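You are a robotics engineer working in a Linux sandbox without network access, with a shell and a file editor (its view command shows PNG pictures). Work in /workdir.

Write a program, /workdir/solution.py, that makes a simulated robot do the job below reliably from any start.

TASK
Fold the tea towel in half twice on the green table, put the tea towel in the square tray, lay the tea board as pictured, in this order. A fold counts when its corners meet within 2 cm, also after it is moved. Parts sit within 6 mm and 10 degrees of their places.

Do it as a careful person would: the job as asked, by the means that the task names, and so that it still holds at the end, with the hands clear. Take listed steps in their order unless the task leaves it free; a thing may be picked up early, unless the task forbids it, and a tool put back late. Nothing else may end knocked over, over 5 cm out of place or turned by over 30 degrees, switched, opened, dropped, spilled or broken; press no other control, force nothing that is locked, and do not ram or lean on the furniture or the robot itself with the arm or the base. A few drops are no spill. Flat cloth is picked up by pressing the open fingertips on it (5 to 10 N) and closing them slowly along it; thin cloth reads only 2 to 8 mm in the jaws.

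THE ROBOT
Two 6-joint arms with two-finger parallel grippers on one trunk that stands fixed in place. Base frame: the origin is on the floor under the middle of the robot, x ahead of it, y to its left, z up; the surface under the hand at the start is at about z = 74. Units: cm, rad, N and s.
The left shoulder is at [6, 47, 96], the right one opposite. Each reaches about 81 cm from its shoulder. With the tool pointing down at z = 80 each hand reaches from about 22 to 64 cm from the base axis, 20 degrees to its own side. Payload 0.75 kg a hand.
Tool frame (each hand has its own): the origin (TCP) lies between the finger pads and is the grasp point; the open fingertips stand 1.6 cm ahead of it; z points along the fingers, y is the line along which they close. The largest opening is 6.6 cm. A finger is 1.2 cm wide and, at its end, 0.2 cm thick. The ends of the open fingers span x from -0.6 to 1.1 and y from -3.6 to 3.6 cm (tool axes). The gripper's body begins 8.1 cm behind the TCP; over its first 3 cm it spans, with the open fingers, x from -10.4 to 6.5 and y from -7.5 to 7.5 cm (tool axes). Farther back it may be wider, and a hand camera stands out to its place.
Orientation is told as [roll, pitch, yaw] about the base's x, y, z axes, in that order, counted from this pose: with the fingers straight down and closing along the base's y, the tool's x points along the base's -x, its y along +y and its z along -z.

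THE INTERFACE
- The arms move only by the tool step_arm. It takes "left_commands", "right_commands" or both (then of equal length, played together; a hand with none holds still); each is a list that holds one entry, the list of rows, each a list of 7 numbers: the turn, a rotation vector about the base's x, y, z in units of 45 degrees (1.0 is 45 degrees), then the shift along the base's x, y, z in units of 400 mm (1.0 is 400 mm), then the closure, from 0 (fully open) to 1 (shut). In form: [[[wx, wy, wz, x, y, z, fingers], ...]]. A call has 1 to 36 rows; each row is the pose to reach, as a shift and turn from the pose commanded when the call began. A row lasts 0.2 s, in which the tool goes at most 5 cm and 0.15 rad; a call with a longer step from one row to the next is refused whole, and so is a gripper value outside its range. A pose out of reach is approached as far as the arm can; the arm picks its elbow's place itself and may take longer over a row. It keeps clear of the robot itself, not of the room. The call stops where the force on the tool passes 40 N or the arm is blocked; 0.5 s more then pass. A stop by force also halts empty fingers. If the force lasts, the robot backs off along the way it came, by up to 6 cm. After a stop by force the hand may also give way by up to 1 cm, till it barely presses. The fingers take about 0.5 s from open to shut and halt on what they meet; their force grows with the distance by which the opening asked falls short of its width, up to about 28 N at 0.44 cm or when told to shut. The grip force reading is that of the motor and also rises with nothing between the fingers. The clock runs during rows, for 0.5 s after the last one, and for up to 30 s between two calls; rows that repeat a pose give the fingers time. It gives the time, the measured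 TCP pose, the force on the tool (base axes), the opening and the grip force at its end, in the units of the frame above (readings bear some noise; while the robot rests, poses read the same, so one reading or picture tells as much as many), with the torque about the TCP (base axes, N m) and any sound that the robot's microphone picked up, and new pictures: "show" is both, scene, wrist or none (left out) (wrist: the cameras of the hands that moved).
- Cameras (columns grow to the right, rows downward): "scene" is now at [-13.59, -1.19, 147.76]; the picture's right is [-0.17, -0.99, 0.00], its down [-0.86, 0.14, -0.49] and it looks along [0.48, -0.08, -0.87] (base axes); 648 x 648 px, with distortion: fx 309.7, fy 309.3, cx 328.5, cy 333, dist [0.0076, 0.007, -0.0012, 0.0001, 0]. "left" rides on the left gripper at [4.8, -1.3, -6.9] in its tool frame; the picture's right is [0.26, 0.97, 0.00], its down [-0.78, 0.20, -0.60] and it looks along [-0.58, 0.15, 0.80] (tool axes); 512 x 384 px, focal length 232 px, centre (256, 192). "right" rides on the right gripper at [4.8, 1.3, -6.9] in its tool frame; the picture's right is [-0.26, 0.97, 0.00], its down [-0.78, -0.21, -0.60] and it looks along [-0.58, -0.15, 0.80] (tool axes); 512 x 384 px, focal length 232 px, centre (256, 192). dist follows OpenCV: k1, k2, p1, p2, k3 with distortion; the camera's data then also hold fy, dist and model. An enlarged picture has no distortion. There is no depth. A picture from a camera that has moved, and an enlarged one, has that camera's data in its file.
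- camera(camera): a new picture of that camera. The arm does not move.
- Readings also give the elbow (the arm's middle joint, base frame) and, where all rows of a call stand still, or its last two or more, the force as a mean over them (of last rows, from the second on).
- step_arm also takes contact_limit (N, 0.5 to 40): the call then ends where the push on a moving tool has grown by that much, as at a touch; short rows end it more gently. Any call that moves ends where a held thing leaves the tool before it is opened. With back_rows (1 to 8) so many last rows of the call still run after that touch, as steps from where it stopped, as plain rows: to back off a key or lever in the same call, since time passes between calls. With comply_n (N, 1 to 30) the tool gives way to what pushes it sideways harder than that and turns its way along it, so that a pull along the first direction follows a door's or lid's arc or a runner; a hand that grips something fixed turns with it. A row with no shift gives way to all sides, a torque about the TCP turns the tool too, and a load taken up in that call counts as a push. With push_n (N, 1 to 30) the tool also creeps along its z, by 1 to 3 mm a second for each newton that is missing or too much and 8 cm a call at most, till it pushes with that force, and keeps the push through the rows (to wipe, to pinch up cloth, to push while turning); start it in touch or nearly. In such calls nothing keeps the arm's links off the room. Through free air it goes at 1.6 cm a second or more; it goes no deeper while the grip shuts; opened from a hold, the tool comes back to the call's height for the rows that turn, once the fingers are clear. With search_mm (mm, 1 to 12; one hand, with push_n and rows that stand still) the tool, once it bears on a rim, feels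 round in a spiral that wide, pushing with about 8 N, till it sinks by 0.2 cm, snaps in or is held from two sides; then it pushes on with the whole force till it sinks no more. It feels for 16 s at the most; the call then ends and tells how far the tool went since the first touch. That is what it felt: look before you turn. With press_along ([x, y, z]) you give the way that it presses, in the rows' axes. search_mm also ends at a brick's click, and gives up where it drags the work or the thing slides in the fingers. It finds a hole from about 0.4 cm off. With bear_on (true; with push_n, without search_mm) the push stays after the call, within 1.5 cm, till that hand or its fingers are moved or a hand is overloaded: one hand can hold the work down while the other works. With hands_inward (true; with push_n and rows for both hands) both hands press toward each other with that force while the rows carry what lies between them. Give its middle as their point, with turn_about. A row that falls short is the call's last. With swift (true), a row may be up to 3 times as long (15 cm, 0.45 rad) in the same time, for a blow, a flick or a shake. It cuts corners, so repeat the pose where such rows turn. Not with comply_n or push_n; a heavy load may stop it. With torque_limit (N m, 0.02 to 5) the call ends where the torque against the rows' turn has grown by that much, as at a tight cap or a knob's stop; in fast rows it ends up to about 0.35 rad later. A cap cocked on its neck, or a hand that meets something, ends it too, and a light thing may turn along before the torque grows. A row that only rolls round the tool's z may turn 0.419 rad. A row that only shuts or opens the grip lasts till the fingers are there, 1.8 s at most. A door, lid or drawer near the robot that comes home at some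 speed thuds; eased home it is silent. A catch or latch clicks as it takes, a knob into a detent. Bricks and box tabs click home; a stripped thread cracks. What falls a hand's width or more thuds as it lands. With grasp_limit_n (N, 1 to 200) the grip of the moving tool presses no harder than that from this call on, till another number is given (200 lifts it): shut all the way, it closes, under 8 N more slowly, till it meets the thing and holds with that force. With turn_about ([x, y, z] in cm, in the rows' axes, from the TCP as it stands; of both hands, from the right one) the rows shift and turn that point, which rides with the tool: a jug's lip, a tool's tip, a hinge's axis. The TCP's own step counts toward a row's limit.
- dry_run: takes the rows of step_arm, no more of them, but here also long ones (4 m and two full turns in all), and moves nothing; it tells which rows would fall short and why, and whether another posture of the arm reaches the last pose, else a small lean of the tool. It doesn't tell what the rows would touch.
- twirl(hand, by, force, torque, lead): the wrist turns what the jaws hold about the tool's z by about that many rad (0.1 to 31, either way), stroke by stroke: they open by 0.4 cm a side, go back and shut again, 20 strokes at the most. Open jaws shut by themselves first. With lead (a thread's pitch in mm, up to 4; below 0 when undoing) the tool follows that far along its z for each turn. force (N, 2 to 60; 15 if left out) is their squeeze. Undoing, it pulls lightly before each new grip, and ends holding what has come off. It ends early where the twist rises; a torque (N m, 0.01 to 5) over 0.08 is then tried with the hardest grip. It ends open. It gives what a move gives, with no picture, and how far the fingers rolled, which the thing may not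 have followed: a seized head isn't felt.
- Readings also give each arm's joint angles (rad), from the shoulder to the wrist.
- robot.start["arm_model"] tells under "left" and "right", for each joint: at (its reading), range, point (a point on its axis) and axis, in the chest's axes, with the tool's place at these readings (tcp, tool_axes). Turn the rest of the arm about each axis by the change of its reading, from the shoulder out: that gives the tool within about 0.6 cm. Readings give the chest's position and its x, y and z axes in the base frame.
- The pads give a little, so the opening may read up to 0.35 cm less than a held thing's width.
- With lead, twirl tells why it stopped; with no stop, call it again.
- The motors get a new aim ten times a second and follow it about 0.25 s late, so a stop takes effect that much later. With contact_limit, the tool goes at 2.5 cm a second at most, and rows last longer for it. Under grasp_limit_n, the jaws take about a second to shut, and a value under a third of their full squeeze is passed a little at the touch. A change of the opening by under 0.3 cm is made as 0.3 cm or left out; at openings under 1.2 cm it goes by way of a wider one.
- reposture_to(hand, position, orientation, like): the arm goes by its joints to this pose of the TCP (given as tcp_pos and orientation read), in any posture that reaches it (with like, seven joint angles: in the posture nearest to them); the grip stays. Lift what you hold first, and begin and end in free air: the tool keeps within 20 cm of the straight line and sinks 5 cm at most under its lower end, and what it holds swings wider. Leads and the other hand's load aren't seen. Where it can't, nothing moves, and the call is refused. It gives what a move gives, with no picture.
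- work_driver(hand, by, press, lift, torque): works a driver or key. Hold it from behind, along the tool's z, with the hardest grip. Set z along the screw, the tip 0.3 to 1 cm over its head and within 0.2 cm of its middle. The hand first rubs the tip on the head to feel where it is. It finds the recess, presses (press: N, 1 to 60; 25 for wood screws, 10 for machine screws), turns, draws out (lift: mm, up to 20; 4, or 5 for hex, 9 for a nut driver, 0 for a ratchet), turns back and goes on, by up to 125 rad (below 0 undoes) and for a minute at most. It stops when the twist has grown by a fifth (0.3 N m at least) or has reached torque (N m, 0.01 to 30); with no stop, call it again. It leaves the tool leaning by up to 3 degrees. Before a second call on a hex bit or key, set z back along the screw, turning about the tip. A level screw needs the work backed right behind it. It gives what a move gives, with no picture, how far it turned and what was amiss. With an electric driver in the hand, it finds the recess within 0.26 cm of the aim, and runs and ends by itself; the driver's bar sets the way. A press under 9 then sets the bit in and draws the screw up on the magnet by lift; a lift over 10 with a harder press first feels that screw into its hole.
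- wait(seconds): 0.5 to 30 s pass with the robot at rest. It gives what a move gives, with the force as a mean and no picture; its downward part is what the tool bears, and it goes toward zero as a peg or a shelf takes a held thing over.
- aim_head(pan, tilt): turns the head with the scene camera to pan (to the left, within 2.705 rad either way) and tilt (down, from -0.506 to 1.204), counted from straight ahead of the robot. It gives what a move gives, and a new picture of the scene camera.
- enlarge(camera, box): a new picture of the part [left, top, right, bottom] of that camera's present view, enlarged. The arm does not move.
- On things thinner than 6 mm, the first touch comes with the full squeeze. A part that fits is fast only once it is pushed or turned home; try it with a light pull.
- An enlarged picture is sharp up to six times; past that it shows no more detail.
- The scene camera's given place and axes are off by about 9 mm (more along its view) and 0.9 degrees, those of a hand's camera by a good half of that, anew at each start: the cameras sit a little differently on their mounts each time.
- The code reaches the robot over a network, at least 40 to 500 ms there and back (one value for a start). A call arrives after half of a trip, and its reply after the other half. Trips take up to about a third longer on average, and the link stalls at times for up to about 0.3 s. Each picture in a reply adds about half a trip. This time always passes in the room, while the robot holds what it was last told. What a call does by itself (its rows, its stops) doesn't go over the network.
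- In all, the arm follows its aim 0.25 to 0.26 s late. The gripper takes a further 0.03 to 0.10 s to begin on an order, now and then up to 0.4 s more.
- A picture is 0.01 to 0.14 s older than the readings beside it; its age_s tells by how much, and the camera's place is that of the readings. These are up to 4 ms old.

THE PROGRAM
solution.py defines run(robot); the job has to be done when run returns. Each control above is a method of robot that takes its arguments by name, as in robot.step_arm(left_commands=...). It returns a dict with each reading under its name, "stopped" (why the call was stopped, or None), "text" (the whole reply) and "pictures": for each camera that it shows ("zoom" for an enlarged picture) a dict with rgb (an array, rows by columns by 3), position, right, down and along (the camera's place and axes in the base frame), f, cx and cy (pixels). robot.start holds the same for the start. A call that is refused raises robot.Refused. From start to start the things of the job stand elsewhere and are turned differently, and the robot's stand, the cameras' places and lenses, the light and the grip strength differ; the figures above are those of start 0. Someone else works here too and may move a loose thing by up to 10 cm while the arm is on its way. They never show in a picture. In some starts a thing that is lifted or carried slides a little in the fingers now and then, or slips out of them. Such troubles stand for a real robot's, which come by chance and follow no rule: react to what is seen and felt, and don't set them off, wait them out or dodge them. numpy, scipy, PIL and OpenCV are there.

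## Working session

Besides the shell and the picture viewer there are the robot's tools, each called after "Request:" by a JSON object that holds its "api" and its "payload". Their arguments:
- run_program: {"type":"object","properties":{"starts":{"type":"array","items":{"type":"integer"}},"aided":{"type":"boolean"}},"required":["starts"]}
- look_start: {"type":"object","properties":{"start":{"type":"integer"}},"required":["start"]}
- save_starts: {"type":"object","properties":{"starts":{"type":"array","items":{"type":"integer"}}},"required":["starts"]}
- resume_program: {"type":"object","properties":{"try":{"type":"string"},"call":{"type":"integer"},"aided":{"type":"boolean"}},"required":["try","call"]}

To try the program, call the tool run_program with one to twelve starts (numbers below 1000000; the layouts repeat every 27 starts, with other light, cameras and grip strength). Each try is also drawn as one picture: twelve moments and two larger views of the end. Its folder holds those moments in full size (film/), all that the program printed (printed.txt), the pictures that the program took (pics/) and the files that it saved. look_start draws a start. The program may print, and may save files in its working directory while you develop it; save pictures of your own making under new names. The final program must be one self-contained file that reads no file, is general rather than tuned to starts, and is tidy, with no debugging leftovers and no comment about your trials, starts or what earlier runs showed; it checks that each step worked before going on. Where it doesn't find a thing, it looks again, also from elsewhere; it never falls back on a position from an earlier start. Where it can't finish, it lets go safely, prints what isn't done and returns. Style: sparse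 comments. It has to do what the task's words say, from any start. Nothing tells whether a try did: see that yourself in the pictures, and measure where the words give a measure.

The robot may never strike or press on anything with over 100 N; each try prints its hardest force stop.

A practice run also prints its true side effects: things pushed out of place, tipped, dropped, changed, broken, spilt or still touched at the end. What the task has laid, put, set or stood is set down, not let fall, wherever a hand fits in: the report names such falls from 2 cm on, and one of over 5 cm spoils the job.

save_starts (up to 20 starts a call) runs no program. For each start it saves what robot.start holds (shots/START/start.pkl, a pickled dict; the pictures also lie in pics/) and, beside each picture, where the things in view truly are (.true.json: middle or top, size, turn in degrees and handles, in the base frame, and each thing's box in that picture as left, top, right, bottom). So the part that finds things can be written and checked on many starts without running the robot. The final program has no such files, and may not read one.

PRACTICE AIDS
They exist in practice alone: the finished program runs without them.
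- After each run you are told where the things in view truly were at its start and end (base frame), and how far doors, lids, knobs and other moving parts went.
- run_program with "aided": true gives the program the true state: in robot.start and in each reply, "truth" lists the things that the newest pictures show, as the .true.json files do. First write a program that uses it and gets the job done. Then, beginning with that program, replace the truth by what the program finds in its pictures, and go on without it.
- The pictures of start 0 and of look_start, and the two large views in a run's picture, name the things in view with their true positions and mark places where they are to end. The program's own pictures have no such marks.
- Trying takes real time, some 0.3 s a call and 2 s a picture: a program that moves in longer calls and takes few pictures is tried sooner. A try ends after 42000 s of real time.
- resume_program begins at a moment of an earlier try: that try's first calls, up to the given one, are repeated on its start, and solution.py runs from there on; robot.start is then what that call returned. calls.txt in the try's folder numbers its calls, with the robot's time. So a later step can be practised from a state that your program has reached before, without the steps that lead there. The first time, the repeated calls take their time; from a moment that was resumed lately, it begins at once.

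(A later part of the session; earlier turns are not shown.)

```bash
cd /workdir && cat src/h_folder.py
```

```text
# ---------------------------------------------------------------- handling the towel

PAD = np.array([0.5, 0.0, TIP])
SIDE = {"left": 1, "right": -1}
AHEAD = np.array([1.0, 0.0])
PRESSING = {"press_along": [0, 0, -1]}
PITCHES = np.radians([0, 12, 22, 30, 36, 42, 48, 54, -12, -22, -30])
CARRY_PITCHES = np.radians([12, 22, 30, 36, 42])
STACK = 0.4
DRIFT = 0.6


def touching(point, axes):
    return point - axes @ PAD, axes


def holding(hand, xy, height, yaw, lean=np.zeros(2)):
    """The pose with the fingertips at a point, leant along a vector and as much farther out as the reach needs."""
    point = at(xy, TABLE + height)
    leans = lean + np.arange(0, 1.3, 0.01)[:, None] * heading(bearing(hand, point))
    fingers = at(unit(leans) * np.sin(norm(leans))[:, None], -np.cos(norm(leans)))
    stretch = norm(point - (HAND_LENGTH + TIP) * fingers - SHOULDER[hand])
    lean = leans[np.argmin(np.maximum(stretch, 57.0))]
    return touching(point, tool(yaw, norm(lean), angle_of(lean)))


def hand_gap(step):
    left, right = (position + gripper_points(4.0)[0] @ axes.T for position, axes in step.values())
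    return cdist(left, right).min()


def inward_lean(span):
    """How far two hands have to lean toward each other to pinch a span apart without touching."""
    return np.clip(1.0 - 0.034 * span, 0.25, 0.75)


def blend(first, last, part):
    return first + part * (last - first)


@dataclass
class Grip:
    """A place to pinch the cloth. The fingers close across the yaw and lean along it."""
    xy: np.ndarray
    yaw: float
    pitch: float = 0.0
    tilt: float = 0.0

    def pose(self, height=0.0):
        axes = turn(self.tilt * at(heading(self.yaw), 0.0)) @ tool(self.yaw, self.pitch, self.yaw)
        return touching(at(self.xy, TABLE + height + 0.6 * abs(np.sin(self.pitch))), axes)

    @property
    def lean(self):
        return self.pitch * heading(self.yaw)


def poses(grips, height=0.0):
    return {hand: grip.pose(height) for hand, grip in grips.items()}


class Folder:
    """Spreads the towel, folds it twice and lays it in the tray."""

    def __init__(self, rig, scene, porter):
        self.rig, self.scene, self.porter = rig, scene, porter
        self.place = scene.folding_place()
        self.home = self.place - 2.3 * AHEAD
        self.room = None

    def prepare(self):
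        """Look over the table, clear the folding place and see how the towel lies."""
        self.scene.survey()
        self.porter.clear(within(at(self.place, 0.0), FOLDING_SIZE, MAP.xy))
        self.room = Room(self.scene.heights(towel=0))
        if not self.scene.towel.any():
            raise Trouble("the towel is not in sight")
        return self.look(MAP.outline(self.scene.towel))

    def look(self, points, margin=3.0, floor=TABLE):
        view = self.rig.look("scene", at(points, floor), margin)
        middle = (np.min(points, 0) + np.max(points, 0)) / 2
        return Cloth(view, middle, floor, grown(self.scene.pixels_of_things(view), 3), self.scene.ground)

    def effort(self, steps, opening=4.0, apart=2.4):
        """What a series of poses of one or both hands costs; infinite if one is blocked or out of reach."""
        worst = max(strain(hand, *pose) for step in steps for hand, pose in step.items())
        if worst > 1:
            return np.inf
        spare = min(self.room.spare(*pose, opening) for step in steps for pose in step.values())
        gap = min(hand_gap(step) for step in steps) if len(steps[0]) == 2 else np.inf
        if spare < 0.1 or gap < apart:
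            return np.inf
        return 1.5 * worst ** 2 + 3 * max(0, 1 - spare) + 0.5 * max(0, 4 - gap)

    def grips_at(self, hand, xy, yaw, turns=(0.0,), pitches=PITCHES):
        """The ways to pinch at a point with their costs, the best first."""
        grips = [(Grip(xy, yaw + turned, pitch), 1.5 * abs(turned) + abs(pitch)) for turned in turns for pitch in pitches]
        ways = [(cost + self.effort([{hand: grip.pose()}]), grip) for grip, cost in grips]
        return sorted((way for way in ways if way[0] < np.inf), key=lambda way: way[0])

    def follow(self, steps, **options):
        """Go through poses; tells whether that went undisturbed."""
        return not self.rig.move({hand: [(*step[hand], None) for step in steps] for hand in steps[0]}, **options)

    def lift(self, steps):
        """Go through poses after a pinch. The first one takes the pressure off, so that the others are met."""
        return self.follow(steps[:1], speed=1.5) and self.follow(steps[1:], speed=2.5, spin=0.09)

    def tips(self, hand):
        position, axes = self.rig.pose(hand)
        return position + axes @ PAD

    def holds(self, hand):
        return self.rig.closure[hand] == 1 and 0.08 < self.rig.opening(hand) < 2.0

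    def hover(self, grips, width):
        self.rig.move({hand: [(*grip.pose(15), width), (*grip.pose(4), None)] for hand, grip in grips.items()})

    def press(self, grips, push):
        """Bring the fingertips down on the cloth; tells whether nothing was in the way."""
        short = {hand: replace(grip, xy=grip.xy - DRIFT * heading(bearing(hand, grip.xy))) for hand, grip in grips.items()}
        if not all(self.follow([poses(short, height)], rows=2) for height in (2, 0.7)):
            return False
        self.rig.move({hand: [(None, None, None)] for hand in grips}, rows=5, push_n=push, **PRESSING)
        return True

    def pinch(self, grips, width, push=6.0, sweep=np.zeros(2)):
        """Press the open fingertips on the cloth and close them, moving by sweep meanwhile."""
        rig = self.rig
        self.hover(grips, width)
        empty = grips
        for attempt in range(3):
            if not self.press(empty, push + attempt):
                return False
            rig.move({hand: [(rig.position(hand) + at(sweep, 0.0), None, 0.0)] for hand in empty},
                     rows=6, push_n=push + attempt, grasp_limit_n=200, **PRESSING)
            empty = {hand: grip for hand, grip in empty.items() if not self.holds(hand)}
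            if not empty or sweep.any():
                break
            rig.move({hand: [(rig.position(hand) + 3 * UP, None, None), (None, None, width + 0.4 * (attempt + 1))]
                      for hand in empty}, rows=2)
        return not empty

    def release(self, hands, width=3.0, sweep=np.zeros(2)):
        """Open the fingers, moving by sweep meanwhile, and take the hands away."""
        rig = self.rig
        dips = {hand: width / 2 * abs(rig.axes(hand)[2, 1]) for hand in hands}
        rig.move({hand: [(rig.position(hand) + at(sweep, dips[hand]), None, width)] for hand in hands}, rows=4)
        rig.move({hand: [(rig.position(hand) + 3 * UP - 3 * rig.axes(hand)[:, 2], None, None)] for hand in hands}, rows=2)
        rig.park()

    def put_down(self):
        """Lay down whatever the hands still hold, on the folding place."""
        rig = self.rig
        hands = [hand for hand in HANDS if self.holds(hand)]
        if len(hands) == 1 and self.tips(hands[0])[2] > TABLE + 8:
            rig.park([other(hands[0])])
            return self.trail(hands[0])
        if hands:
            rig.move({hand: [(rig.position(hand) - max(self.tips(hand)[2] - TABLE - 2, 0) * UP, None, None)]
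                      for hand in hands}, speed=2.5)
        return self.release(HANDS)

    # ------------------------------------------------------------ spreading

    def trail(self, hand):
        """Let the towel hang from one hand and draw it out across the folding place."""
        yaw = bearing(hand, self.place)
        lift = [{hand: holding(hand, blend(self.tips(hand)[:2], self.place, 0.7), 33, yaw)}]
        strokes = [[{hand: holding(hand, self.place + along * direction, height, yaw)}
                    for along, height in ((-12, 38), (-12, 38), (-9, 29), (-1, 19), (7, 9), (11, 4), (11, 1.5))]
                   for direction in heading(np.arange(0.4, 6.3, np.pi / 4))]
        if self.follow(lift, speed=3):
            self.follow(min(strokes, key=self.effort), speed=2.2)
        self.release([hand])

    def spread_by_one(self, cloth, attempt):
        """Draw the towel out by a corner, or by what looks most like one."""
        ways = []
        for index, bend, match in cloth.tips:
            xy = cloth.outline[index] + (4.5 if match > 0.9 else 2.5) * left_of(cloth.tangents[index])
            for hand in HANDS:
                for cost, grip in self.grips_at(hand, xy, bearing(hand, xy), (0.0, -0.6, 0.6))[:1]:
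                    ways.append((0.1 * cost - match - 0.1 * bend - 0.3 * (match > 0.9), hand, grip))
        if not ways:
            raise Trouble("the towel is out of reach")
        _, hand, grip = sorted(ways, key=lambda way: way[0])[attempt % 3 % len(ways)]
        if self.pinch({hand: grip}, 3.6):
            above = holding(hand, blend(grip.xy, cloth.middle, 0.6), 18, grip.yaw, grip.lean)
            self.follow([{hand: grip.pose(4)}, {hand: above}], speed=2.5)
        self.put_down()

    def hanging(self, ahead, height, span):
        """Both hands holding the towel across the folding place, some way ahead of its middle."""
        return {hand: holding(hand, self.place + [ahead, side * span / 2], height, -side * np.pi / 2,
                              [0, -side * inward_lean(span)]) for hand, side in SIDE.items()}

    def lifting(self, grips, middle):
        """From the pinches up to where the towel hangs free, across the folding place."""
        centre = (grips["left"].xy + grips["right"].xy) / 2
        chord = grips["left"].xy - grips["right"].xy
        span, spin = norm(chord) - 0.6, wrap(np.pi / 2 - angle_of(chord))
        steps = [poses(grips, 3)]
        for xy, height, part in ((blend(centre, middle, 0.3), 10, 0.05), (blend(centre, middle, 0.7), 18, 0.2),
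                                 (blend(middle, self.place, 0.2), 24, 0.4), (blend(middle, self.place, 0.5), 28, 0.6),
                                 (blend(middle, self.place, 0.8), 30, 0.8), (self.place, 30, 1.0)):
            across = heading(angle_of(chord) + part * spin)
            steps.append({})
            for hand, side in SIDE.items():
                grip = grips[hand]
                yaw = grip.yaw + part * (spin + wrap(-side * np.pi / 2 - spin - grip.yaw))
                lean = blend(grip.lean, -side * inward_lean(span) * across, min(1, 2 * part))
                steps[-1][hand] = holding(hand, xy + side * span / 2 * across, height, yaw, lean)
        return steps

    def laying(self, span, sense):
        """The stroke that lays the hanging towel down, cut short where the hands do not reach; None if they never do."""
        stroke = ((-17, 30), (-17, 30), (-16, 27.5), (-12.5, 24.5), (-7.5, 21), (-1, 16.5), (5, 11.5), (9.5, 6.5),
                  (12, 3.5), (12, 0.9))
        for most in (17, 15, 12, 10, 8, 6, 4):
            nearer = min(17 - most, 2) * (sense < 0)
            steps = [self.hanging(min(sense * along - nearer, most), height, span) for along, height in stroke]
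            if self.effort(steps, 3.0) < np.inf:
                return steps
        return None

    def plan_spreading(self, cloth):
        """The best way to lift the towel with both hands: the grips, the sense of the stroke, whether it is taut."""
        @cache
        def ways(hand, index, sector):
            xy = cloth.outline[index] + 2.1 * left_of(cloth.tangents[index])
            return self.grips_at(hand, xy, sector * 0.05, (0.0, -0.25, 0.25, -0.5, 0.5))[:16]

        best, plan = -np.inf, None
        for worth, first, second, taut in islice(cloth.pairs(), 120):
            if worth < best + 2:
                break
            along = angle_of(cloth.outline[second] - cloth.outline[first])
            yaws = along + np.clip(wrap(angle_of(cloth.tangents[[first, second]]) - along), -0.5, 0.5) + [0, np.pi]
            for sense, hands in ((1, HANDS[::-1]), (-1, HANDS)):
                if sense * np.sin(along) < -0.2:
                    continue
                choices = [ways(hand, index, round(yaw / 0.05)) for hand, index, yaw in zip(hands, (first, second), yaws)]
                both = sorted(((a + b, dict(sorted(zip(hands, (one, two))))) for a, one in choices[0] for b, two in choices[1]),
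                              key=lambda way: way[0])
                for cost, grips in islice((way for way in both if hand_gap(poses(way[1])) > 2.8), 3):
                    cost += self.effort(self.lifting(grips, cloth.middle), 0.5)
                    if worth - cost > best:
                        best, plan = worth - cost, (grips, sense, taut)
        return plan

    def span(self):
        return norm(self.tips("left") - self.tips("right"))

    def stretch(self):
        """Draw the hands apart by turns till the cloth between them is taut."""
        for hand in HANDS * 4:
            before = self.span()
            if before > 24 or not all(map(self.holds, HANDS)):
                break
            self.rig.move({hand: [(None, None, None)]}, rows=6, push_n=2, press_along=[0, SIDE[hand], 0])
            if self.span() < before + 0.7:
                break

    def spread_by_two(self, cloth, grips, sense, taut):
        """Lift the towel with both hands and lay it down in one stroke that smooths it."""
        if self.pinch(grips, 3.4) and self.lift(self.lifting(grips, cloth.middle)):
            if not taut:
                self.stretch()
            stroke = self.laying(self.span() - 0.8 * (not taut), sense)
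            if stroke and all(map(self.holds, HANDS)) and self.follow(stroke, speed=2.2):
                return self.release(HANDS)
        return self.put_down()

    def lies_flat(self, cloth, leniency):
        if cloth.mask.sum() * cloth.grid.step ** 2 < 0.9 * TOWEL ** 2:
            return False
        sides, stray, lack = cloth.flaws(TOWEL, TOWEL)
        return np.abs(sides).max() < 1.0 * leniency and stray < 0.8 * leniency and lack < 1.0 * leniency

    def spread(self):
        for attempt in range(12):
            cloth = self.prepare()
            if self.lies_flat(cloth, 1 + 0.15 * attempt):
                return cloth
            plan = self.plan_spreading(cloth)
            if plan:
                self.spread_by_two(cloth, *plan)
            else:
                self.spread_by_one(cloth, attempt)
        raise Trouble("the towel could not be spread")

    # ------------------------------------------------------------ folding

    def halving(self, grips, strip):
        """Lift the towel by its middle line, turn that to point ahead and lay both halves down to its left."""
        centre = (grips["left"].xy + grips["right"].xy) / 2
        chord = grips["right"].xy - grips["left"].xy

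        def step(xy, height, part):
            yaw = blend(angle_of(chord), 0.0, part)
            return {hand: holding(hand, xy - side * (norm(chord) / 2 - 0.2) * heading(yaw), height, yaw,
                                  blend(grips[hand].lean, 0.4 * (side > 0) * heading(yaw), part))
                    for hand, side in SIDE.items()}

        start = strip + [0, 9.5]
        lift = [step(centre, height, 0) for height in (3, 10, 16)]
        lift += [step(blend(centre, start, part), 16, part) for part in (*np.linspace(0.1, 1, 10), 1, 1)]
        stroke = ((8, 13), (2, 8.5), (-3, 4), (-6.5, 1.5), (-6.6, 0.7))
        return lift, [step(strip + [0, y], height, 1) for y, height in stroke]

    def fold_once(self, cloth):
        middles, across = cloth.middle_line()
        grips = {}
        for hand, middle in zip(HANDS, middles):
            ways = self.grips_at(hand, middle + 1.9 * SIDE[hand] * across + 0.6 * left_of(across), angle_of(across))
            if not ways:
                return False
            grips[hand] = ways[0][1]
        plans = []
        for shift in np.arange(-8, 8.1, 2):
            strip = self.home + [0, shift]
            lift, lay = self.halving(grips, strip)
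            later = self.effort([{hand: Grip(strip + [0, 5 * side], -side * np.pi / 2, 0.6).pose() for hand, side in SIDE.items()}],
                                apart=1.0)
            plans.append((self.effort([poses(grips)] + lift + lay, 3.0) + min(later, 20) + 0.05 * abs(shift), lift, lay))
        cost, lift, lay = min(plans, key=lambda plan: plan[0])
        if cost < np.inf and self.pinch(grips, 3.0) and self.lift(lift) and self.follow(lay, speed=1.5):
            self.release(HANDS)
            return True
        self.put_down()
        return False

    def quartering(self, grips, span, crease):
        """Lift the halved towel by its middle line and lay both halves down toward the robot, behind a crease."""
        centre, yaw = (grips["left"].xy + grips["right"].xy) / 2, grips["left"].yaw

        def step(xy, height, yaw=-np.pi / 2, back=0.0):
            return {hand: holding(hand, xy - side * span / 2 * heading(yaw), max(height - 0.3 * (side > 0), 0.7),
                                  yaw + np.pi * (side < 0), side * 0.57 * heading(yaw) - back * AHEAD)
                    for hand, side in SIDE.items()}

        start = np.array([self.place[0] - 16.5, crease[1]])
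        lift = [step(centre, height, yaw) for height in (5, 10, 16)] + [step(start, 16)] * 3
        stroke = ((0.05, 13.5, 0), (0.3, 10.5, 0), (0.6, 6.5, 0.1), (0.9, 1.8, 0.2), (1, 0.8, 0.2))
        return lift, [step(blend(start, crease, part), height, back=back) for part, height, back in stroke]

    def take_ridge(self, grip):
        """Close the left hand on a ridge that stands clear of the table."""
        self.hover({"left": grip}, 5.6)
        if self.follow([{"left": grip.pose(height)} for height in (2, 0.9, 0.9)], rows=2):
            self.rig.move({"left": [(None, None, 0.0)]}, rows=8, grasp_limit_n=200)
        return self.holds("left")

    def fold_again(self, cloth):
        """The right hand raises a ridge in both layers, the left one takes its other end, and both fold along it."""
        middles, across = cloth.middle_line()
        right = Grip(middles[1] - 3.1 * across, angle_of(-across), 0.56)
        pulled = Grip(right.xy + 1.3 * across, right.yaw, right.pitch)
        left = Grip(middles[0] + 3.1 * across, angle_of(across), 0.7)
        grips = {"left": left, "right": pulled}
        plans = []
        for ahead in (6,):
            for aside in (-2,):
                crease = self.place + [ahead, aside]
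                later = self.grips_at("left", crease, -np.pi / 2, pitches=CARRY_PITCHES)
                lift, lay = self.quartering(grips, 10.0, crease)
                plans.append((self.effort(lift + lay, 1.0, 1.0) + (later[0][0] if later else 20), crease))
        cost, crease = min(plans, key=lambda plan: plan[0])
        cost += self.effort([{"right": right.pose()}]) + self.effort([{"left": left.pose(), "right": pulled.pose(4)}])
        if (cost < np.inf and self.pinch({"right": right}, 3.7)
                and self.lift([{"right": right.pose(2)}, {"right": pulled.pose(4)}]) and self.take_ridge(left)):
            lift, lay = self.quartering(grips, (self.tips("right") - self.tips("left"))[:2] @ across + 0.3, crease)
            if self.lift(lift) and self.follow(lay, speed=1.8):
                self.release(HANDS, 3.0, 1.5 * AHEAD)
                return True
        self.put_down()
        return False

    # ------------------------------------------------------------ into the tray

    def take_edge(self, hand, grip, outward):
        """Take an edge by its faces: the inner finger stays where it lands, the outer one sweeps up to it."""
        rig, width = self.rig, 5.0

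        def opened(opening):
            tilt = np.sign(left_of(outward) @ heading(grip.yaw)) * min(STACK / max(opening, 0.01), 0.3)
            return Grip(grip.xy + opening / 2 * outward, grip.yaw, grip.pitch, tilt)

        self.hover({hand: opened(width)}, width)
        if not self.press({hand: opened(width)}, 6.0):
            return False
        landed = rig.position(hand) - opened(width).pose()[0]
        rig.move({hand: [(opened(opening).pose()[0] + landed, opened(opening).pose()[1], opening)
                         for opening in np.linspace(width, 0, 11)[1:]]}, push_n=6.0, grasp_limit_n=200, **PRESSING)
        if rig.opening(hand) > 1.2:
            rig.move({hand: [(None, None, 0.0)]}, rows=3)
        return self.holds(hand)

    def drawing(self, hand, grip, outward, onward):
        """Draw the folded towel by its crease round a bend and over the tray's rim, to lie along onward."""
        gate, end = (self.scene.tray[:2] + along * onward for along in (-13, 4.3))
        swing, t = 0.45 * norm(gate - grip.xy), np.linspace(0, 1, 10)[:, None]
        way = ((1 - t) ** 2 * ((1 + 2 * t) * grip.xy + 3 * t * swing * outward)
               + t ** 2 * ((3 - 2 * t) * gate - 3 * (1 - t) * swing * onward))
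        way = np.vstack([way, np.linspace(gate, end, 8)[1:]])
        turns = wrap(angle_of(np.gradient(way, axis=0)) - angle_of(outward))
        turns[0] = 0
        to_go = np.cumsum(norm(np.diff(way, axis=0, append=way[-1:]))[::-1])[::-1]
        heights = np.interp(to_go, [0, 2.5, 9, 18, 26], [1.2, 2.3, 5.5, 5.8, 2.5])
        backward = np.sign(left_of(outward) @ heading(grip.yaw))
        choices = [[Grip(xy, grip.yaw + turned, grip.pitch, backward * tilt).pose(height) for tilt in np.arange(0.3, 0.81, 0.1)]
                   for xy, turned, height in zip(way, turns, heights)]
        tilts = ndimage.maximum_filter1d([np.argmin([max(strain(hand, *pose), 0.5) for pose in row]) for row in choices], 3)
        return [{hand: row[tilt]} for row, tilt in zip(choices, tilts)]

    def to_tray(self, cloth):
        near_left, near_right, far_right, far_left = cloth.corners
        outward = left_of(unit(near_right - near_left))
        middle = (near_left + near_right + far_right + far_left) / 4
        xy = middle + (((near_left + near_right) / 2 - middle) @ outward + 10.5) * outward
        onward = max(heading(self.scene.tray[2] + np.arange(4) * np.pi / 2), key=lambda way: way[1])
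        plans = []
        for facing in (-1, 1):
            for cost, grip in self.grips_at("left", xy + 2.5 * outward, angle_of(facing * left_of(outward)), pitches=CARRY_PITCHES):
                grip.xy = xy
                steps = self.drawing("left", grip, outward, onward)
                plans.append((cost + self.effort(steps, 1.0), grip, steps))
        cost, grip, steps = min(plans, key=lambda plan: plan[0], default=(np.inf,) * 3)
        if cost == np.inf:
            raise Trouble("there is no way to the tray")
        if self.take_edge("left", grip, outward) and self.lift(steps):
            self.release(["left"], 2.8, 1.4 * onward)
            return True
        self.put_down()
        return False
```

```bash
cd /workdir && cat src/a_core.py
```

```text
"""Fold the tea towel twice, put it in the tray, then lay the tea board. Units: cm, rad, N."""
from dataclasses import dataclass, replace
from functools import cache, cached_property
from itertools import islice

import cv2
import numpy as np
from scipy import ndimage
from scipy.optimize import least_squares
from scipy.sparse import coo_matrix
from scipy.sparse.csgraph import dijkstra
from scipy.spatial.distance import cdist
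from scipy.spatial.transform import Rotation

TABLE = 74.0
HANDS = ("left", "right")
SHOULDER = {"left": np.array([6.0, 47.0, 96.0]), "right": np.array([6.0, -47.0, 96.0])}
UPPER_ARM, FOREARM, HAND_LENGTH = 30.585, 30.0, 20.0
TIP = 1.6
JAW = 6.6
UP = np.array([0.0, 0.0, 1.0])
FINGERS_DOWN = np.diag([-1.0, 1.0, -1.0])
FLANGE = np.array([[0.0, 0.0, 1.0], [0.0, 1.0, 0.0], [-1.0, 0.0, 0.0]])
WORK_AREA = (16.0, -70.0), (90.0, 56.0)
PARK = {"left": np.array([30.0, 45.0, 104.0]), "right": np.array([26.0, -52.0, 104.0])}


class Trouble(Exception):
    """A step did not work out."""


# ---------------------------------------------------------------- geometry

def norm(v):
    return np.linalg.norm(v, axis=-1)


def unit(v):
    return v / np.maximum(norm(v), 1e-9)[..., None]


def wrap(angle):
    return (angle + np.pi) % (2 * np.pi) - np.pi


def heading(angle):
    return np.stack([np.cos(angle), np.sin(angle)], -1)


def angle_of(v):
    return np.arctan2(v[..., 1], v[..., 0])


def at(xy, z):
    xy = np.asarray(xy, float)[..., :2]
    return np.concatenate([xy, np.broadcast_to(z, xy.shape[:-1])[..., None]], -1)


def turn(vector):
    return cv2.Rodrigues(np.array(vector, float))[0]


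def turn_vector(matrix):
    return Rotation.from_matrix(matrix).as_rotvec()


def rx(a):
    return turn([a, 0, 0])


def ry(a):
    return turn([0, a, 0])


def rz(a):
    return turn([0, 0, a])


def tool(yaw, lean=0.0, toward=0.0):
    """Tool axes: turned by yaw about the vertical, then the fingers leant toward a heading."""
    return turn([lean * np.sin(toward), -lean * np.cos(toward), 0]) @ rz(yaw) @ FINGERS_DOWN


def bearing(hand, point):
    return angle_of(np.asarray(point)[:2] - SHOULDER[hand][:2])


def lean_and_yaw(hand, position, axes):
    """Split tool axes into a lean vector and a yaw on the branch that the wrist can roll to."""
    side = np.cross(-UP, axes[:, 2])
    lean = unit(side) * np.arctan2(norm(side), -axes[2, 2])
    yaw = angle_of((turn(-lean) @ axes @ FINGERS_DOWN)[:, 0])
    waist = bearing(hand, position - HAND_LENGTH * axes[:, 2])
    return np.append(lean[:2], waist + wrap(yaw - waist))


def forward(hand, q):
    waist = rz(q[0])
    forearm = waist @ ry(q[1] + q[2] - np.pi / 2)
    wrist = SHOULDER[hand] + UPPER_ARM * (waist @ ry(q[1]))[:, 2] + FOREARM * forearm[:, 0]
    axes = forearm @ rx(q[3]) @ ry(q[4]) @ rx(q[5]) @ FLANGE
    return wrist + HAND_LENGTH * axes[:, 2], axes


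def inverse(hand, position, axes):
    wrist = position - HAND_LENGTH * axes[:, 2] - SHOULDER[hand]
    waist = angle_of(wrist)
    cosine = (wrist @ wrist - UPPER_ARM ** 2 - FOREARM ** 2) / (2 * UPPER_ARM * FOREARM)
    elbow = np.arccos(np.clip(cosine, -1, 1))
    shoulder = (np.arctan2(norm(wrist[:2]), wrist[2])
                - np.arctan2(FOREARM * np.sin(elbow), UPPER_ARM + FOREARM * np.cos(elbow)))
    m = (rz(waist) @ ry(shoulder + elbow - np.pi / 2)).T @ axes @ FLANGE.T
    return np.array([waist, shoulder, elbow, np.arctan2(m[1, 0], -m[2, 0]),
                     np.arccos(np.clip(m[0, 0], -1, 1)), np.arctan2(m[0, 1], m[0, 2])])


# An arm's errors: six encoder offsets, turn and shift of its camera, shift and tilt of its base, the shoulder's sag.
ARM_SPREAD = np.r_[0.012, 0.008, 0.008, 0.04, 0.03, 0.05, [0.007] * 3, [0.4] * 3, 0.45, 0.25, 0.12, 0.003, 0.003, 0.001]
ARM_USUAL = np.r_[np.zeros(17), 0.0015]


def joint_errors(q, errors):
    moment = np.sin(q[1]) + 0.7 * np.sin(q[1] + q[2]) + 0.2 * np.sin(q[1] + q[2] + q[4])
    return errors[:6] + [0, errors[17] * moment, 0, 0, 0, 0]


def true_pose(hand, position, axes, errors):
    q = inverse(hand, position, axes)
    position, axes = forward(hand, q + joint_errors(q, errors))
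    tilt = turn([errors[15], errors[16], 0])
    return SHOULDER[hand] + errors[12:15] + tilt @ (position - SHOULDER[hand]), tilt @ axes


def nominal_pose(hand, position, axes, errors):
    tilt = turn([errors[15], errors[16], 0]).T
    q = inverse(hand, SHOULDER[hand] + tilt @ (position - SHOULDER[hand] - errors[12:15]), tilt @ axes)
    return forward(hand, q - joint_errors(q, errors))


def friction(q):
    """How far each joint trails its aim while it slides."""
    return np.array([0.0027, 0.0128 + 0.0116 * abs(np.sin(q[1])), 0.008, 0.0015, 0.004, 0.0026])


def sag(q):
    return np.array([0.0, 0.03 * np.sin(q[1]), 0.0, 0.0, 0.0, 0.0])


def within_limits(aims):
    """Split the steps of all hands where one is too long for a row."""
    split = {hand: rows[:1] for hand, rows in aims.items()}
    for k in range(len(next(iter(aims.values()))) - 1):
        steps = {hand: (rows[k + 1][0] - rows[k][0], turn_vector(rows[k + 1][1] @ rows[k][1].T))
                 for hand, rows in aims.items()}
        count = 1 + int(max(max(norm(shift) / 4.9, norm(spin) / 0.147) for shift, spin in steps.values()))
        for hand, (shift, spin) in steps.items():
            position, axes, _ = aims[hand][k]
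            split[hand] += [(position + part * shift, turn(part * spin) @ axes, aims[hand][k + 1][2])
                            for part in np.arange(1, count + 1) / count]
    return split


def strain(hand, position, axes):
    """How near a pose is to the arm's limits: 0 is easy, above 1 is out of reach."""
    q = inverse(hand, position, axes)
    stretch = norm(position - HAND_LENGTH * axes[:, 2] - SHOULDER[hand])
    return max(0.0, (stretch - 55) / 4.3, (21 - stretch) / 4, (q[1] - 1.25) / 0.14, (abs(q[3]) - 1.0) / 0.6,
               (q[4] - 1.8) / 0.27, (0.45 - q[4]) / 0.25, (abs(q[5]) - 2.2) / 0.6)


def lean_to_reach(hand, point, stretch=58.0):
    """The least outward lean that brings the TCP to a point."""
    toward = bearing(hand, point)
    for lean in np.arange(0, 1.3, 0.02):
        if norm(point - HAND_LENGTH * tool(0, lean, toward)[:, 2] - SHOULDER[hand]) < stretch:
            break
    return lean


def reaching(hand, point, yaw):
    return tool(yaw, lean_to_reach(hand, point), bearing(hand, point))


# ---------------------------------------------------------------- pictures

class View:
    """A picture with its pinhole camera; axes holds right, down and along as columns."""

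    def __init__(self, rgb, f, centre, position, axes, green=None):
        self.rgb, self.f, self.centre = rgb, f, np.asarray(centre, float)
        self.position, self.axes, self.green = position, axes, green

    @classmethod
    def of(cls, picture):
        u, _, v = np.linalg.svd(np.stack([picture[k] for k in ("right", "down", "along")], 1))
        return cls(picture["rgb"], picture["f"], [picture["cx"] - 0.5, picture["cy"] - 0.5],
                   np.array(picture["position"], float), u @ v)

    def placed(self, position, axes, green=None):
        return View(self.rgb, self.f, self.centre, position, axes, green)

    def table_colour(self):
        colours = Grid(*WORK_AREA, 0.5).rectify(self, self.rgb, TABLE).reshape(-1, 3).astype(np.float32)
        red, green, blue = colours.T
        return np.median(colours[(2 * green > 1.06 * (red + blue)) & (green > 0.95 * red) & (green > 40)], 0) + 2

    @cached_property
    def levels(self):
        """Log colours, with the green table at zero."""
        return np.log((cv2.GaussianBlur(self.rgb.astype(np.float32), (0, 0), 1.0) + 2) / self.green)

    @cached_property
    def tones(self):
        light = self.levels[..., 1]
        red, blue = self.levels[..., 0] - light, self.levels[..., 2] - light
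        grey = (red > 0.06) & (red < 0.3) & (blue > -0.08) & (blue < 0.3)
        clay = (red > 0.4) & (red + blue > 0.33)
        cloth = (red + blue > 0.12) & (red < 0.26) & (blue > 0.0)
        masks = {"green": np.hypot(red, blue) < 0.085, "clay": clay, "dark clay": clay & (light < -1.45),
                 "wood": (blue < -0.25) & (np.abs(red + blue) < 0.2), "white": grey & (light > -0.45),
                 "steel": grey | ((light < -1.2) & (red < 0.4) & (blue > -0.1)), "cloth": cloth,
                 "blue": cloth & (blue > 0.125), "navy": cloth & (blue > 0.33), "lit": light > -0.4,
                 "seen": self.rgb.max(-1) > 0}
        return {name: mask.astype(np.float32) for name, mask in masks.items()}

    def project(self, points):
        local = (points - self.position) @ self.axes
        return self.centre + self.f * local[..., :2] / np.maximum(local[..., 2:], 0.1)

    def ray(self, pixels):
        return at((np.asarray(pixels) - self.centre) / self.f, 1.0) @ self.axes.T

    def on_plane(self, pixels, z):
        rays = self.ray(pixels)
        return self.position + rays * ((z - self.position[2]) / np.minimum(rays[..., 2:], -1e-3))

    def pixels_per_cm(self, points):
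        return self.f / np.maximum((points - self.position) @ self.axes[:, 2], 0.1)

    def inside(self, pixels, margin=1):
        return np.all((pixels >= margin) & (pixels < np.array(self.rgb.shape[1::-1]) - 1 - margin), -1)


def sample(image, pixels):
    pixels = np.asarray(pixels, np.float32)
    return cv2.remap(image, pixels[..., 0], pixels[..., 1], cv2.INTER_LINEAR)


def disc(radius):
    size = 2 * int(round(radius)) + 1
    return cv2.getStructuringElement(cv2.MORPH_ELLIPSE, (size, size))


def grown(mask, radius):
    return cv2.dilate(np.uint8(mask), disc(radius)) > 0


def shrunk(mask, radius):
    return cv2.erode(np.uint8(mask), disc(radius)) > 0


class Grid:
    """A patch of a level plane as an array: rows along x, columns along y."""

    def __init__(self, low, high, step):
        self.low, self.step = np.asarray(low, float), step
        axes = [np.arange(a, b, step) for a, b in zip(low, high)]
        self.xy = np.stack(np.meshgrid(*axes, indexing="ij"), -1)
        self.shape = self.xy.shape[:2]

    def rectify(self, view, image, z):
        return sample(image, view.project(at(self.xy, z)))

    def read(self, image, xy):
        index = (np.asarray(xy)[..., :2] - self.low) / self.step
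        flat = ndimage.map_coordinates(image, index.reshape(-1, 2).T, order=1)
        return flat.reshape(index.shape[:-1])

    def index(self, xy):
        index = np.round((np.asarray(xy)[..., :2] - self.low) / self.step).astype(int)
        return tuple(np.moveaxis(np.clip(index, 0, np.array(self.shape) - 1), -1, 0))

    def distance_to(self, mask):
        return cv2.distanceTransform(np.uint8(~mask), cv2.DIST_L2, cv2.DIST_MASK_PRECISE).clip(0, 1e3) * self.step

    def outline(self, mask):
        return self.low + self.step * cv2.convexHull(np.argwhere(mask).astype(np.int32))[:, 0]

    def peak(self, image):
        return self.xy[np.unravel_index(np.argmax(image), self.shape)]

    def ring_mean(self, image, inner, outer):
        n = int(outer / self.step) + 1
        radius = np.hypot(*np.mgrid[-n:n + 1, -n:n + 1]) * self.step
        kernel = ((radius >= inner) & (radius <= outer)).astype(np.float32)
        return cv2.filter2D(image.astype(np.float32), -1, kernel / kernel.sum(), borderType=cv2.BORDER_CONSTANT)


# ---------------------------------------------------------------- the robot

class Rig:
    """The robot in true coordinates: readings and commands pass through the calibration."""

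    def __init__(self, robot):
        self.robot, self.reading = robot, robot.start
        self.errors = {hand: ARM_USUAL for hand in HANDS}
        self.head_errors = np.zeros(6)
        self.closure = {hand: 0.0 for hand in HANDS}
        self.aim = {hand: self.joints(hand) - sag(self.joints(hand)) for hand in HANDS}
        self.lens = {name: View.of(picture) for name, picture in robot.start["pictures"].items()}
        self.green = {name: view.table_colour() for name, view in self.lens.items()}
        self.mount = {}
        for hand in HANDS:
            position, axes = self.read_pose(hand)
            self.mount[hand] = (axes.T @ (self.lens[hand].position - position), axes.T @ self.lens[hand].axes)

    def read_pose(self, hand):
        axes = Rotation.from_euler("xyz", self.reading[hand + "_orientation"]).as_matrix() @ FINGERS_DOWN
        return np.array(self.reading[hand + "_tcp_pos"]), axes

    def pose(self, hand):
        return true_pose(hand, *self.read_pose(hand), self.errors[hand])

    def position(self, hand):
        return self.pose(hand)[0]

    def axes(self, hand):
        return self.pose(hand)[1]

    def opening(self, hand):
        return self.reading[hand + "_opening"]

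    def true_camera(self, camera, view, errors=None):
        """Where a camera really is, given the place that came with its picture."""
        if camera == "scene":
            errors = self.head_errors if errors is None else errors
            return view.position + errors[3:], turn(errors[:3]) @ view.axes
        errors = self.errors[camera] if errors is None else errors
        offset, turned = self.mount[camera]
        axes = view.axes @ turned.T
        position, axes = true_pose(camera, view.position - axes @ offset, axes, errors)
        return position + axes @ (offset + errors[9:12]), axes @ turned @ turn(errors[6:9])

    def calibrated(self, camera, view):
        return view.placed(*self.true_camera(camera, view), self.green[camera])

    def camera_now(self, camera):
        lens = self.lens[camera]
        if camera != "scene":
            position, axes = self.read_pose(camera)
            lens = lens.placed(position + axes @ self.mount[camera][0], axes @ self.mount[camera][1])
        return self.calibrated(camera, lens)

    def aim_head(self, pan, tilt):
        self.reading = self.robot.aim_head(pan=pan, tilt=tilt)
        self.lens["scene"] = View.of(self.reading["pictures"]["scene"])

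    def raw_look(self, camera, points, margin=0.0):
        """A picture enlarged on some points, with a margin in cm round them."""
        lens = self.camera_now(camera)
        size = np.array(lens.rgb.shape[1::-1])
        points = np.reshape(points, (-1, 3))
        pixels, pad = lens.project(points), margin * lens.pixels_per_cm(points)[:, None]
        low, high = (pixels - pad).min(0), (pixels + pad).max(0)
        box = size * np.clip(np.max((high - low) / size), 1 / 6, 1)
        if box[0] > 0.9 * size[0] and camera != "scene":
            return View.of(self.robot.camera(camera=camera)["pictures"][camera])
        corner = np.clip((low + high - box) / 2, 0, size - box)
        reply = self.robot.enlarge(camera=camera, box=[int(v) for v in (*corner, *(corner + box))])
        return View.of(reply["pictures"]["zoom"])

    def look(self, camera, points, margin=0.0):
        return self.calibrated(camera, self.raw_look(camera, points, margin))

    def raw_panorama(self):
        """The whole work area as one sharp picture of the scene camera."""
        tiles = [self.raw_look("scene", at([[21, y + 19], [21, y - 19], [96, y]], TABLE), 2) for y in (-44, -6, 32)]
        f = max(tile.f for tile in tiles)
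        lows = [-tile.centre * f / tile.f for tile in tiles]
        highs = [low + np.array(tile.rgb.shape[1::-1]) * f / tile.f for low, tile in zip(lows, tiles)]
        origin = np.min(lows, 0)
        size = tuple((np.max(highs, 0) - origin).astype(int).tolist())
        canvas = np.zeros((size[1], size[0], 3), np.uint8)
        for tile, low in zip(tiles, lows):
            affine = np.c_[np.eye(2) * f / tile.f, low - origin]
            covered = cv2.warpAffine(np.full(tile.rgb.shape[:2], 255, np.uint8), affine, size) == 255
            canvas[covered] = cv2.warpAffine(tile.rgb, affine, size)[covered]
        return View(canvas, f, -origin, tiles[0].position, tiles[0].axes)

    def joints(self, hand):
        return inverse(hand, *self.read_pose(hand))

    def play(self, tracks, **options):
        """Run rows of true (position, axes, closure) for one or both hands; tells why it stopped."""
        before = {hand: self.joints(hand) for hand in tracks}
        aims, ends = {}, {}
        for hand, rows in tracks.items():
            q = before[hand]
            slack = np.clip(q - sag(q) - self.aim[hand], -friction(q), friction(q))
            aims[hand] = [(*forward(hand, q - slack - sag(q)), self.closure[hand])]
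            for position, axes, closure in rows:
                last, q = q, inverse(hand, *nominal_pose(hand, position, axes, self.errors[hand]))
                slack = np.clip(slack - 8 * wrap(q - last), -friction(q), friction(q))
                aims[hand].append((*forward(hand, q - slack - sag(q)), closure))
            ends[hand] = q, slack
        stopped = self.send(within_limits(aims), options)
        for hand in tracks:
            q, (end, slack) = self.joints(hand), ends[hand]
            slid = (np.abs(q - before[hand]) > 0.004) & (np.abs(slack) >= friction(end)) | ("push_n" in options)
            self.aim[hand] = q - sag(q) - np.clip(slack + ~slid * (q - end), -friction(q), friction(q))
        return stopped

    def send(self, aims, options):
        for first in range(0, len(next(iter(aims.values()))) - 1, 36):
            commands = {}
            for hand, rows in aims.items():
                (position, axes, _), *rows = rows[first:first + 37]
                commands[hand + "_commands"] = [[
                    [*(turn_vector(a @ axes.T) / (np.pi / 4)).tolist(), *((p - position) / 40).tolist(),
                     float(np.clip(closure, 0, 1))] for p, a, closure in rows]]
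                self.closure[hand] = rows[-1][2]
            self.reading = self.robot.step_arm(**commands, **options)
            if self.reading["stopped"]:
                return self.reading["stopped"]
        return None

    def move(self, goals, speed=4.2, spin=0.125, rows=1, **options):
        """Go through waypoints (position, axes, opening) in straight lines; None keeps a value."""
        state = {}
        for hand in goals:
            position, axes = self.pose(hand)
            state[hand] = np.r_[position, lean_and_yaw(hand, position, axes), self.closure[hand]]
        tracks = {hand: [] for hand in goals}
        for waypoints in zip(*goals.values()):
            ends = {}
            for hand, (position, axes, opening) in zip(goals, waypoints):
                end = ends[hand] = state[hand].copy()
                if position is not None:
                    end[:3] = position
                if axes is not None:
                    end[3:6] = lean_and_yaw(hand, end[:3], axes)
                if opening is not None:
                    end[6] = 1 - opening / JAW
            count = int(np.ceil(max(rows, *(max(norm((ends[h] - state[h])[:3]) / speed,
                                                norm((ends[h] - state[h])[3:6]) / spin) for h in goals))))
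            for hand in goals:
                for s in np.linspace(state[hand], ends[hand], count + 1)[1:]:
                    tracks[hand].append((s[:3], turn([s[3], s[4], 0]) @ tool(s[5]), s[6]))
            state = ends
        return self.play(tracks, **options)

    def go(self, hand, position=None, axes=None, opening=None, **options):
        return self.move({hand: [(position, axes, opening)]}, **options)

    def park(self, hands=HANDS):
        goals = {}
        for hand in hands:
            position = self.position(hand)
            raised = at(position, max(position[2], 92))
            goals[hand] = [(raised, None, None), (PARK[hand], tool(bearing(hand, PARK[hand])), JAW)]
        self.move(goals)
```

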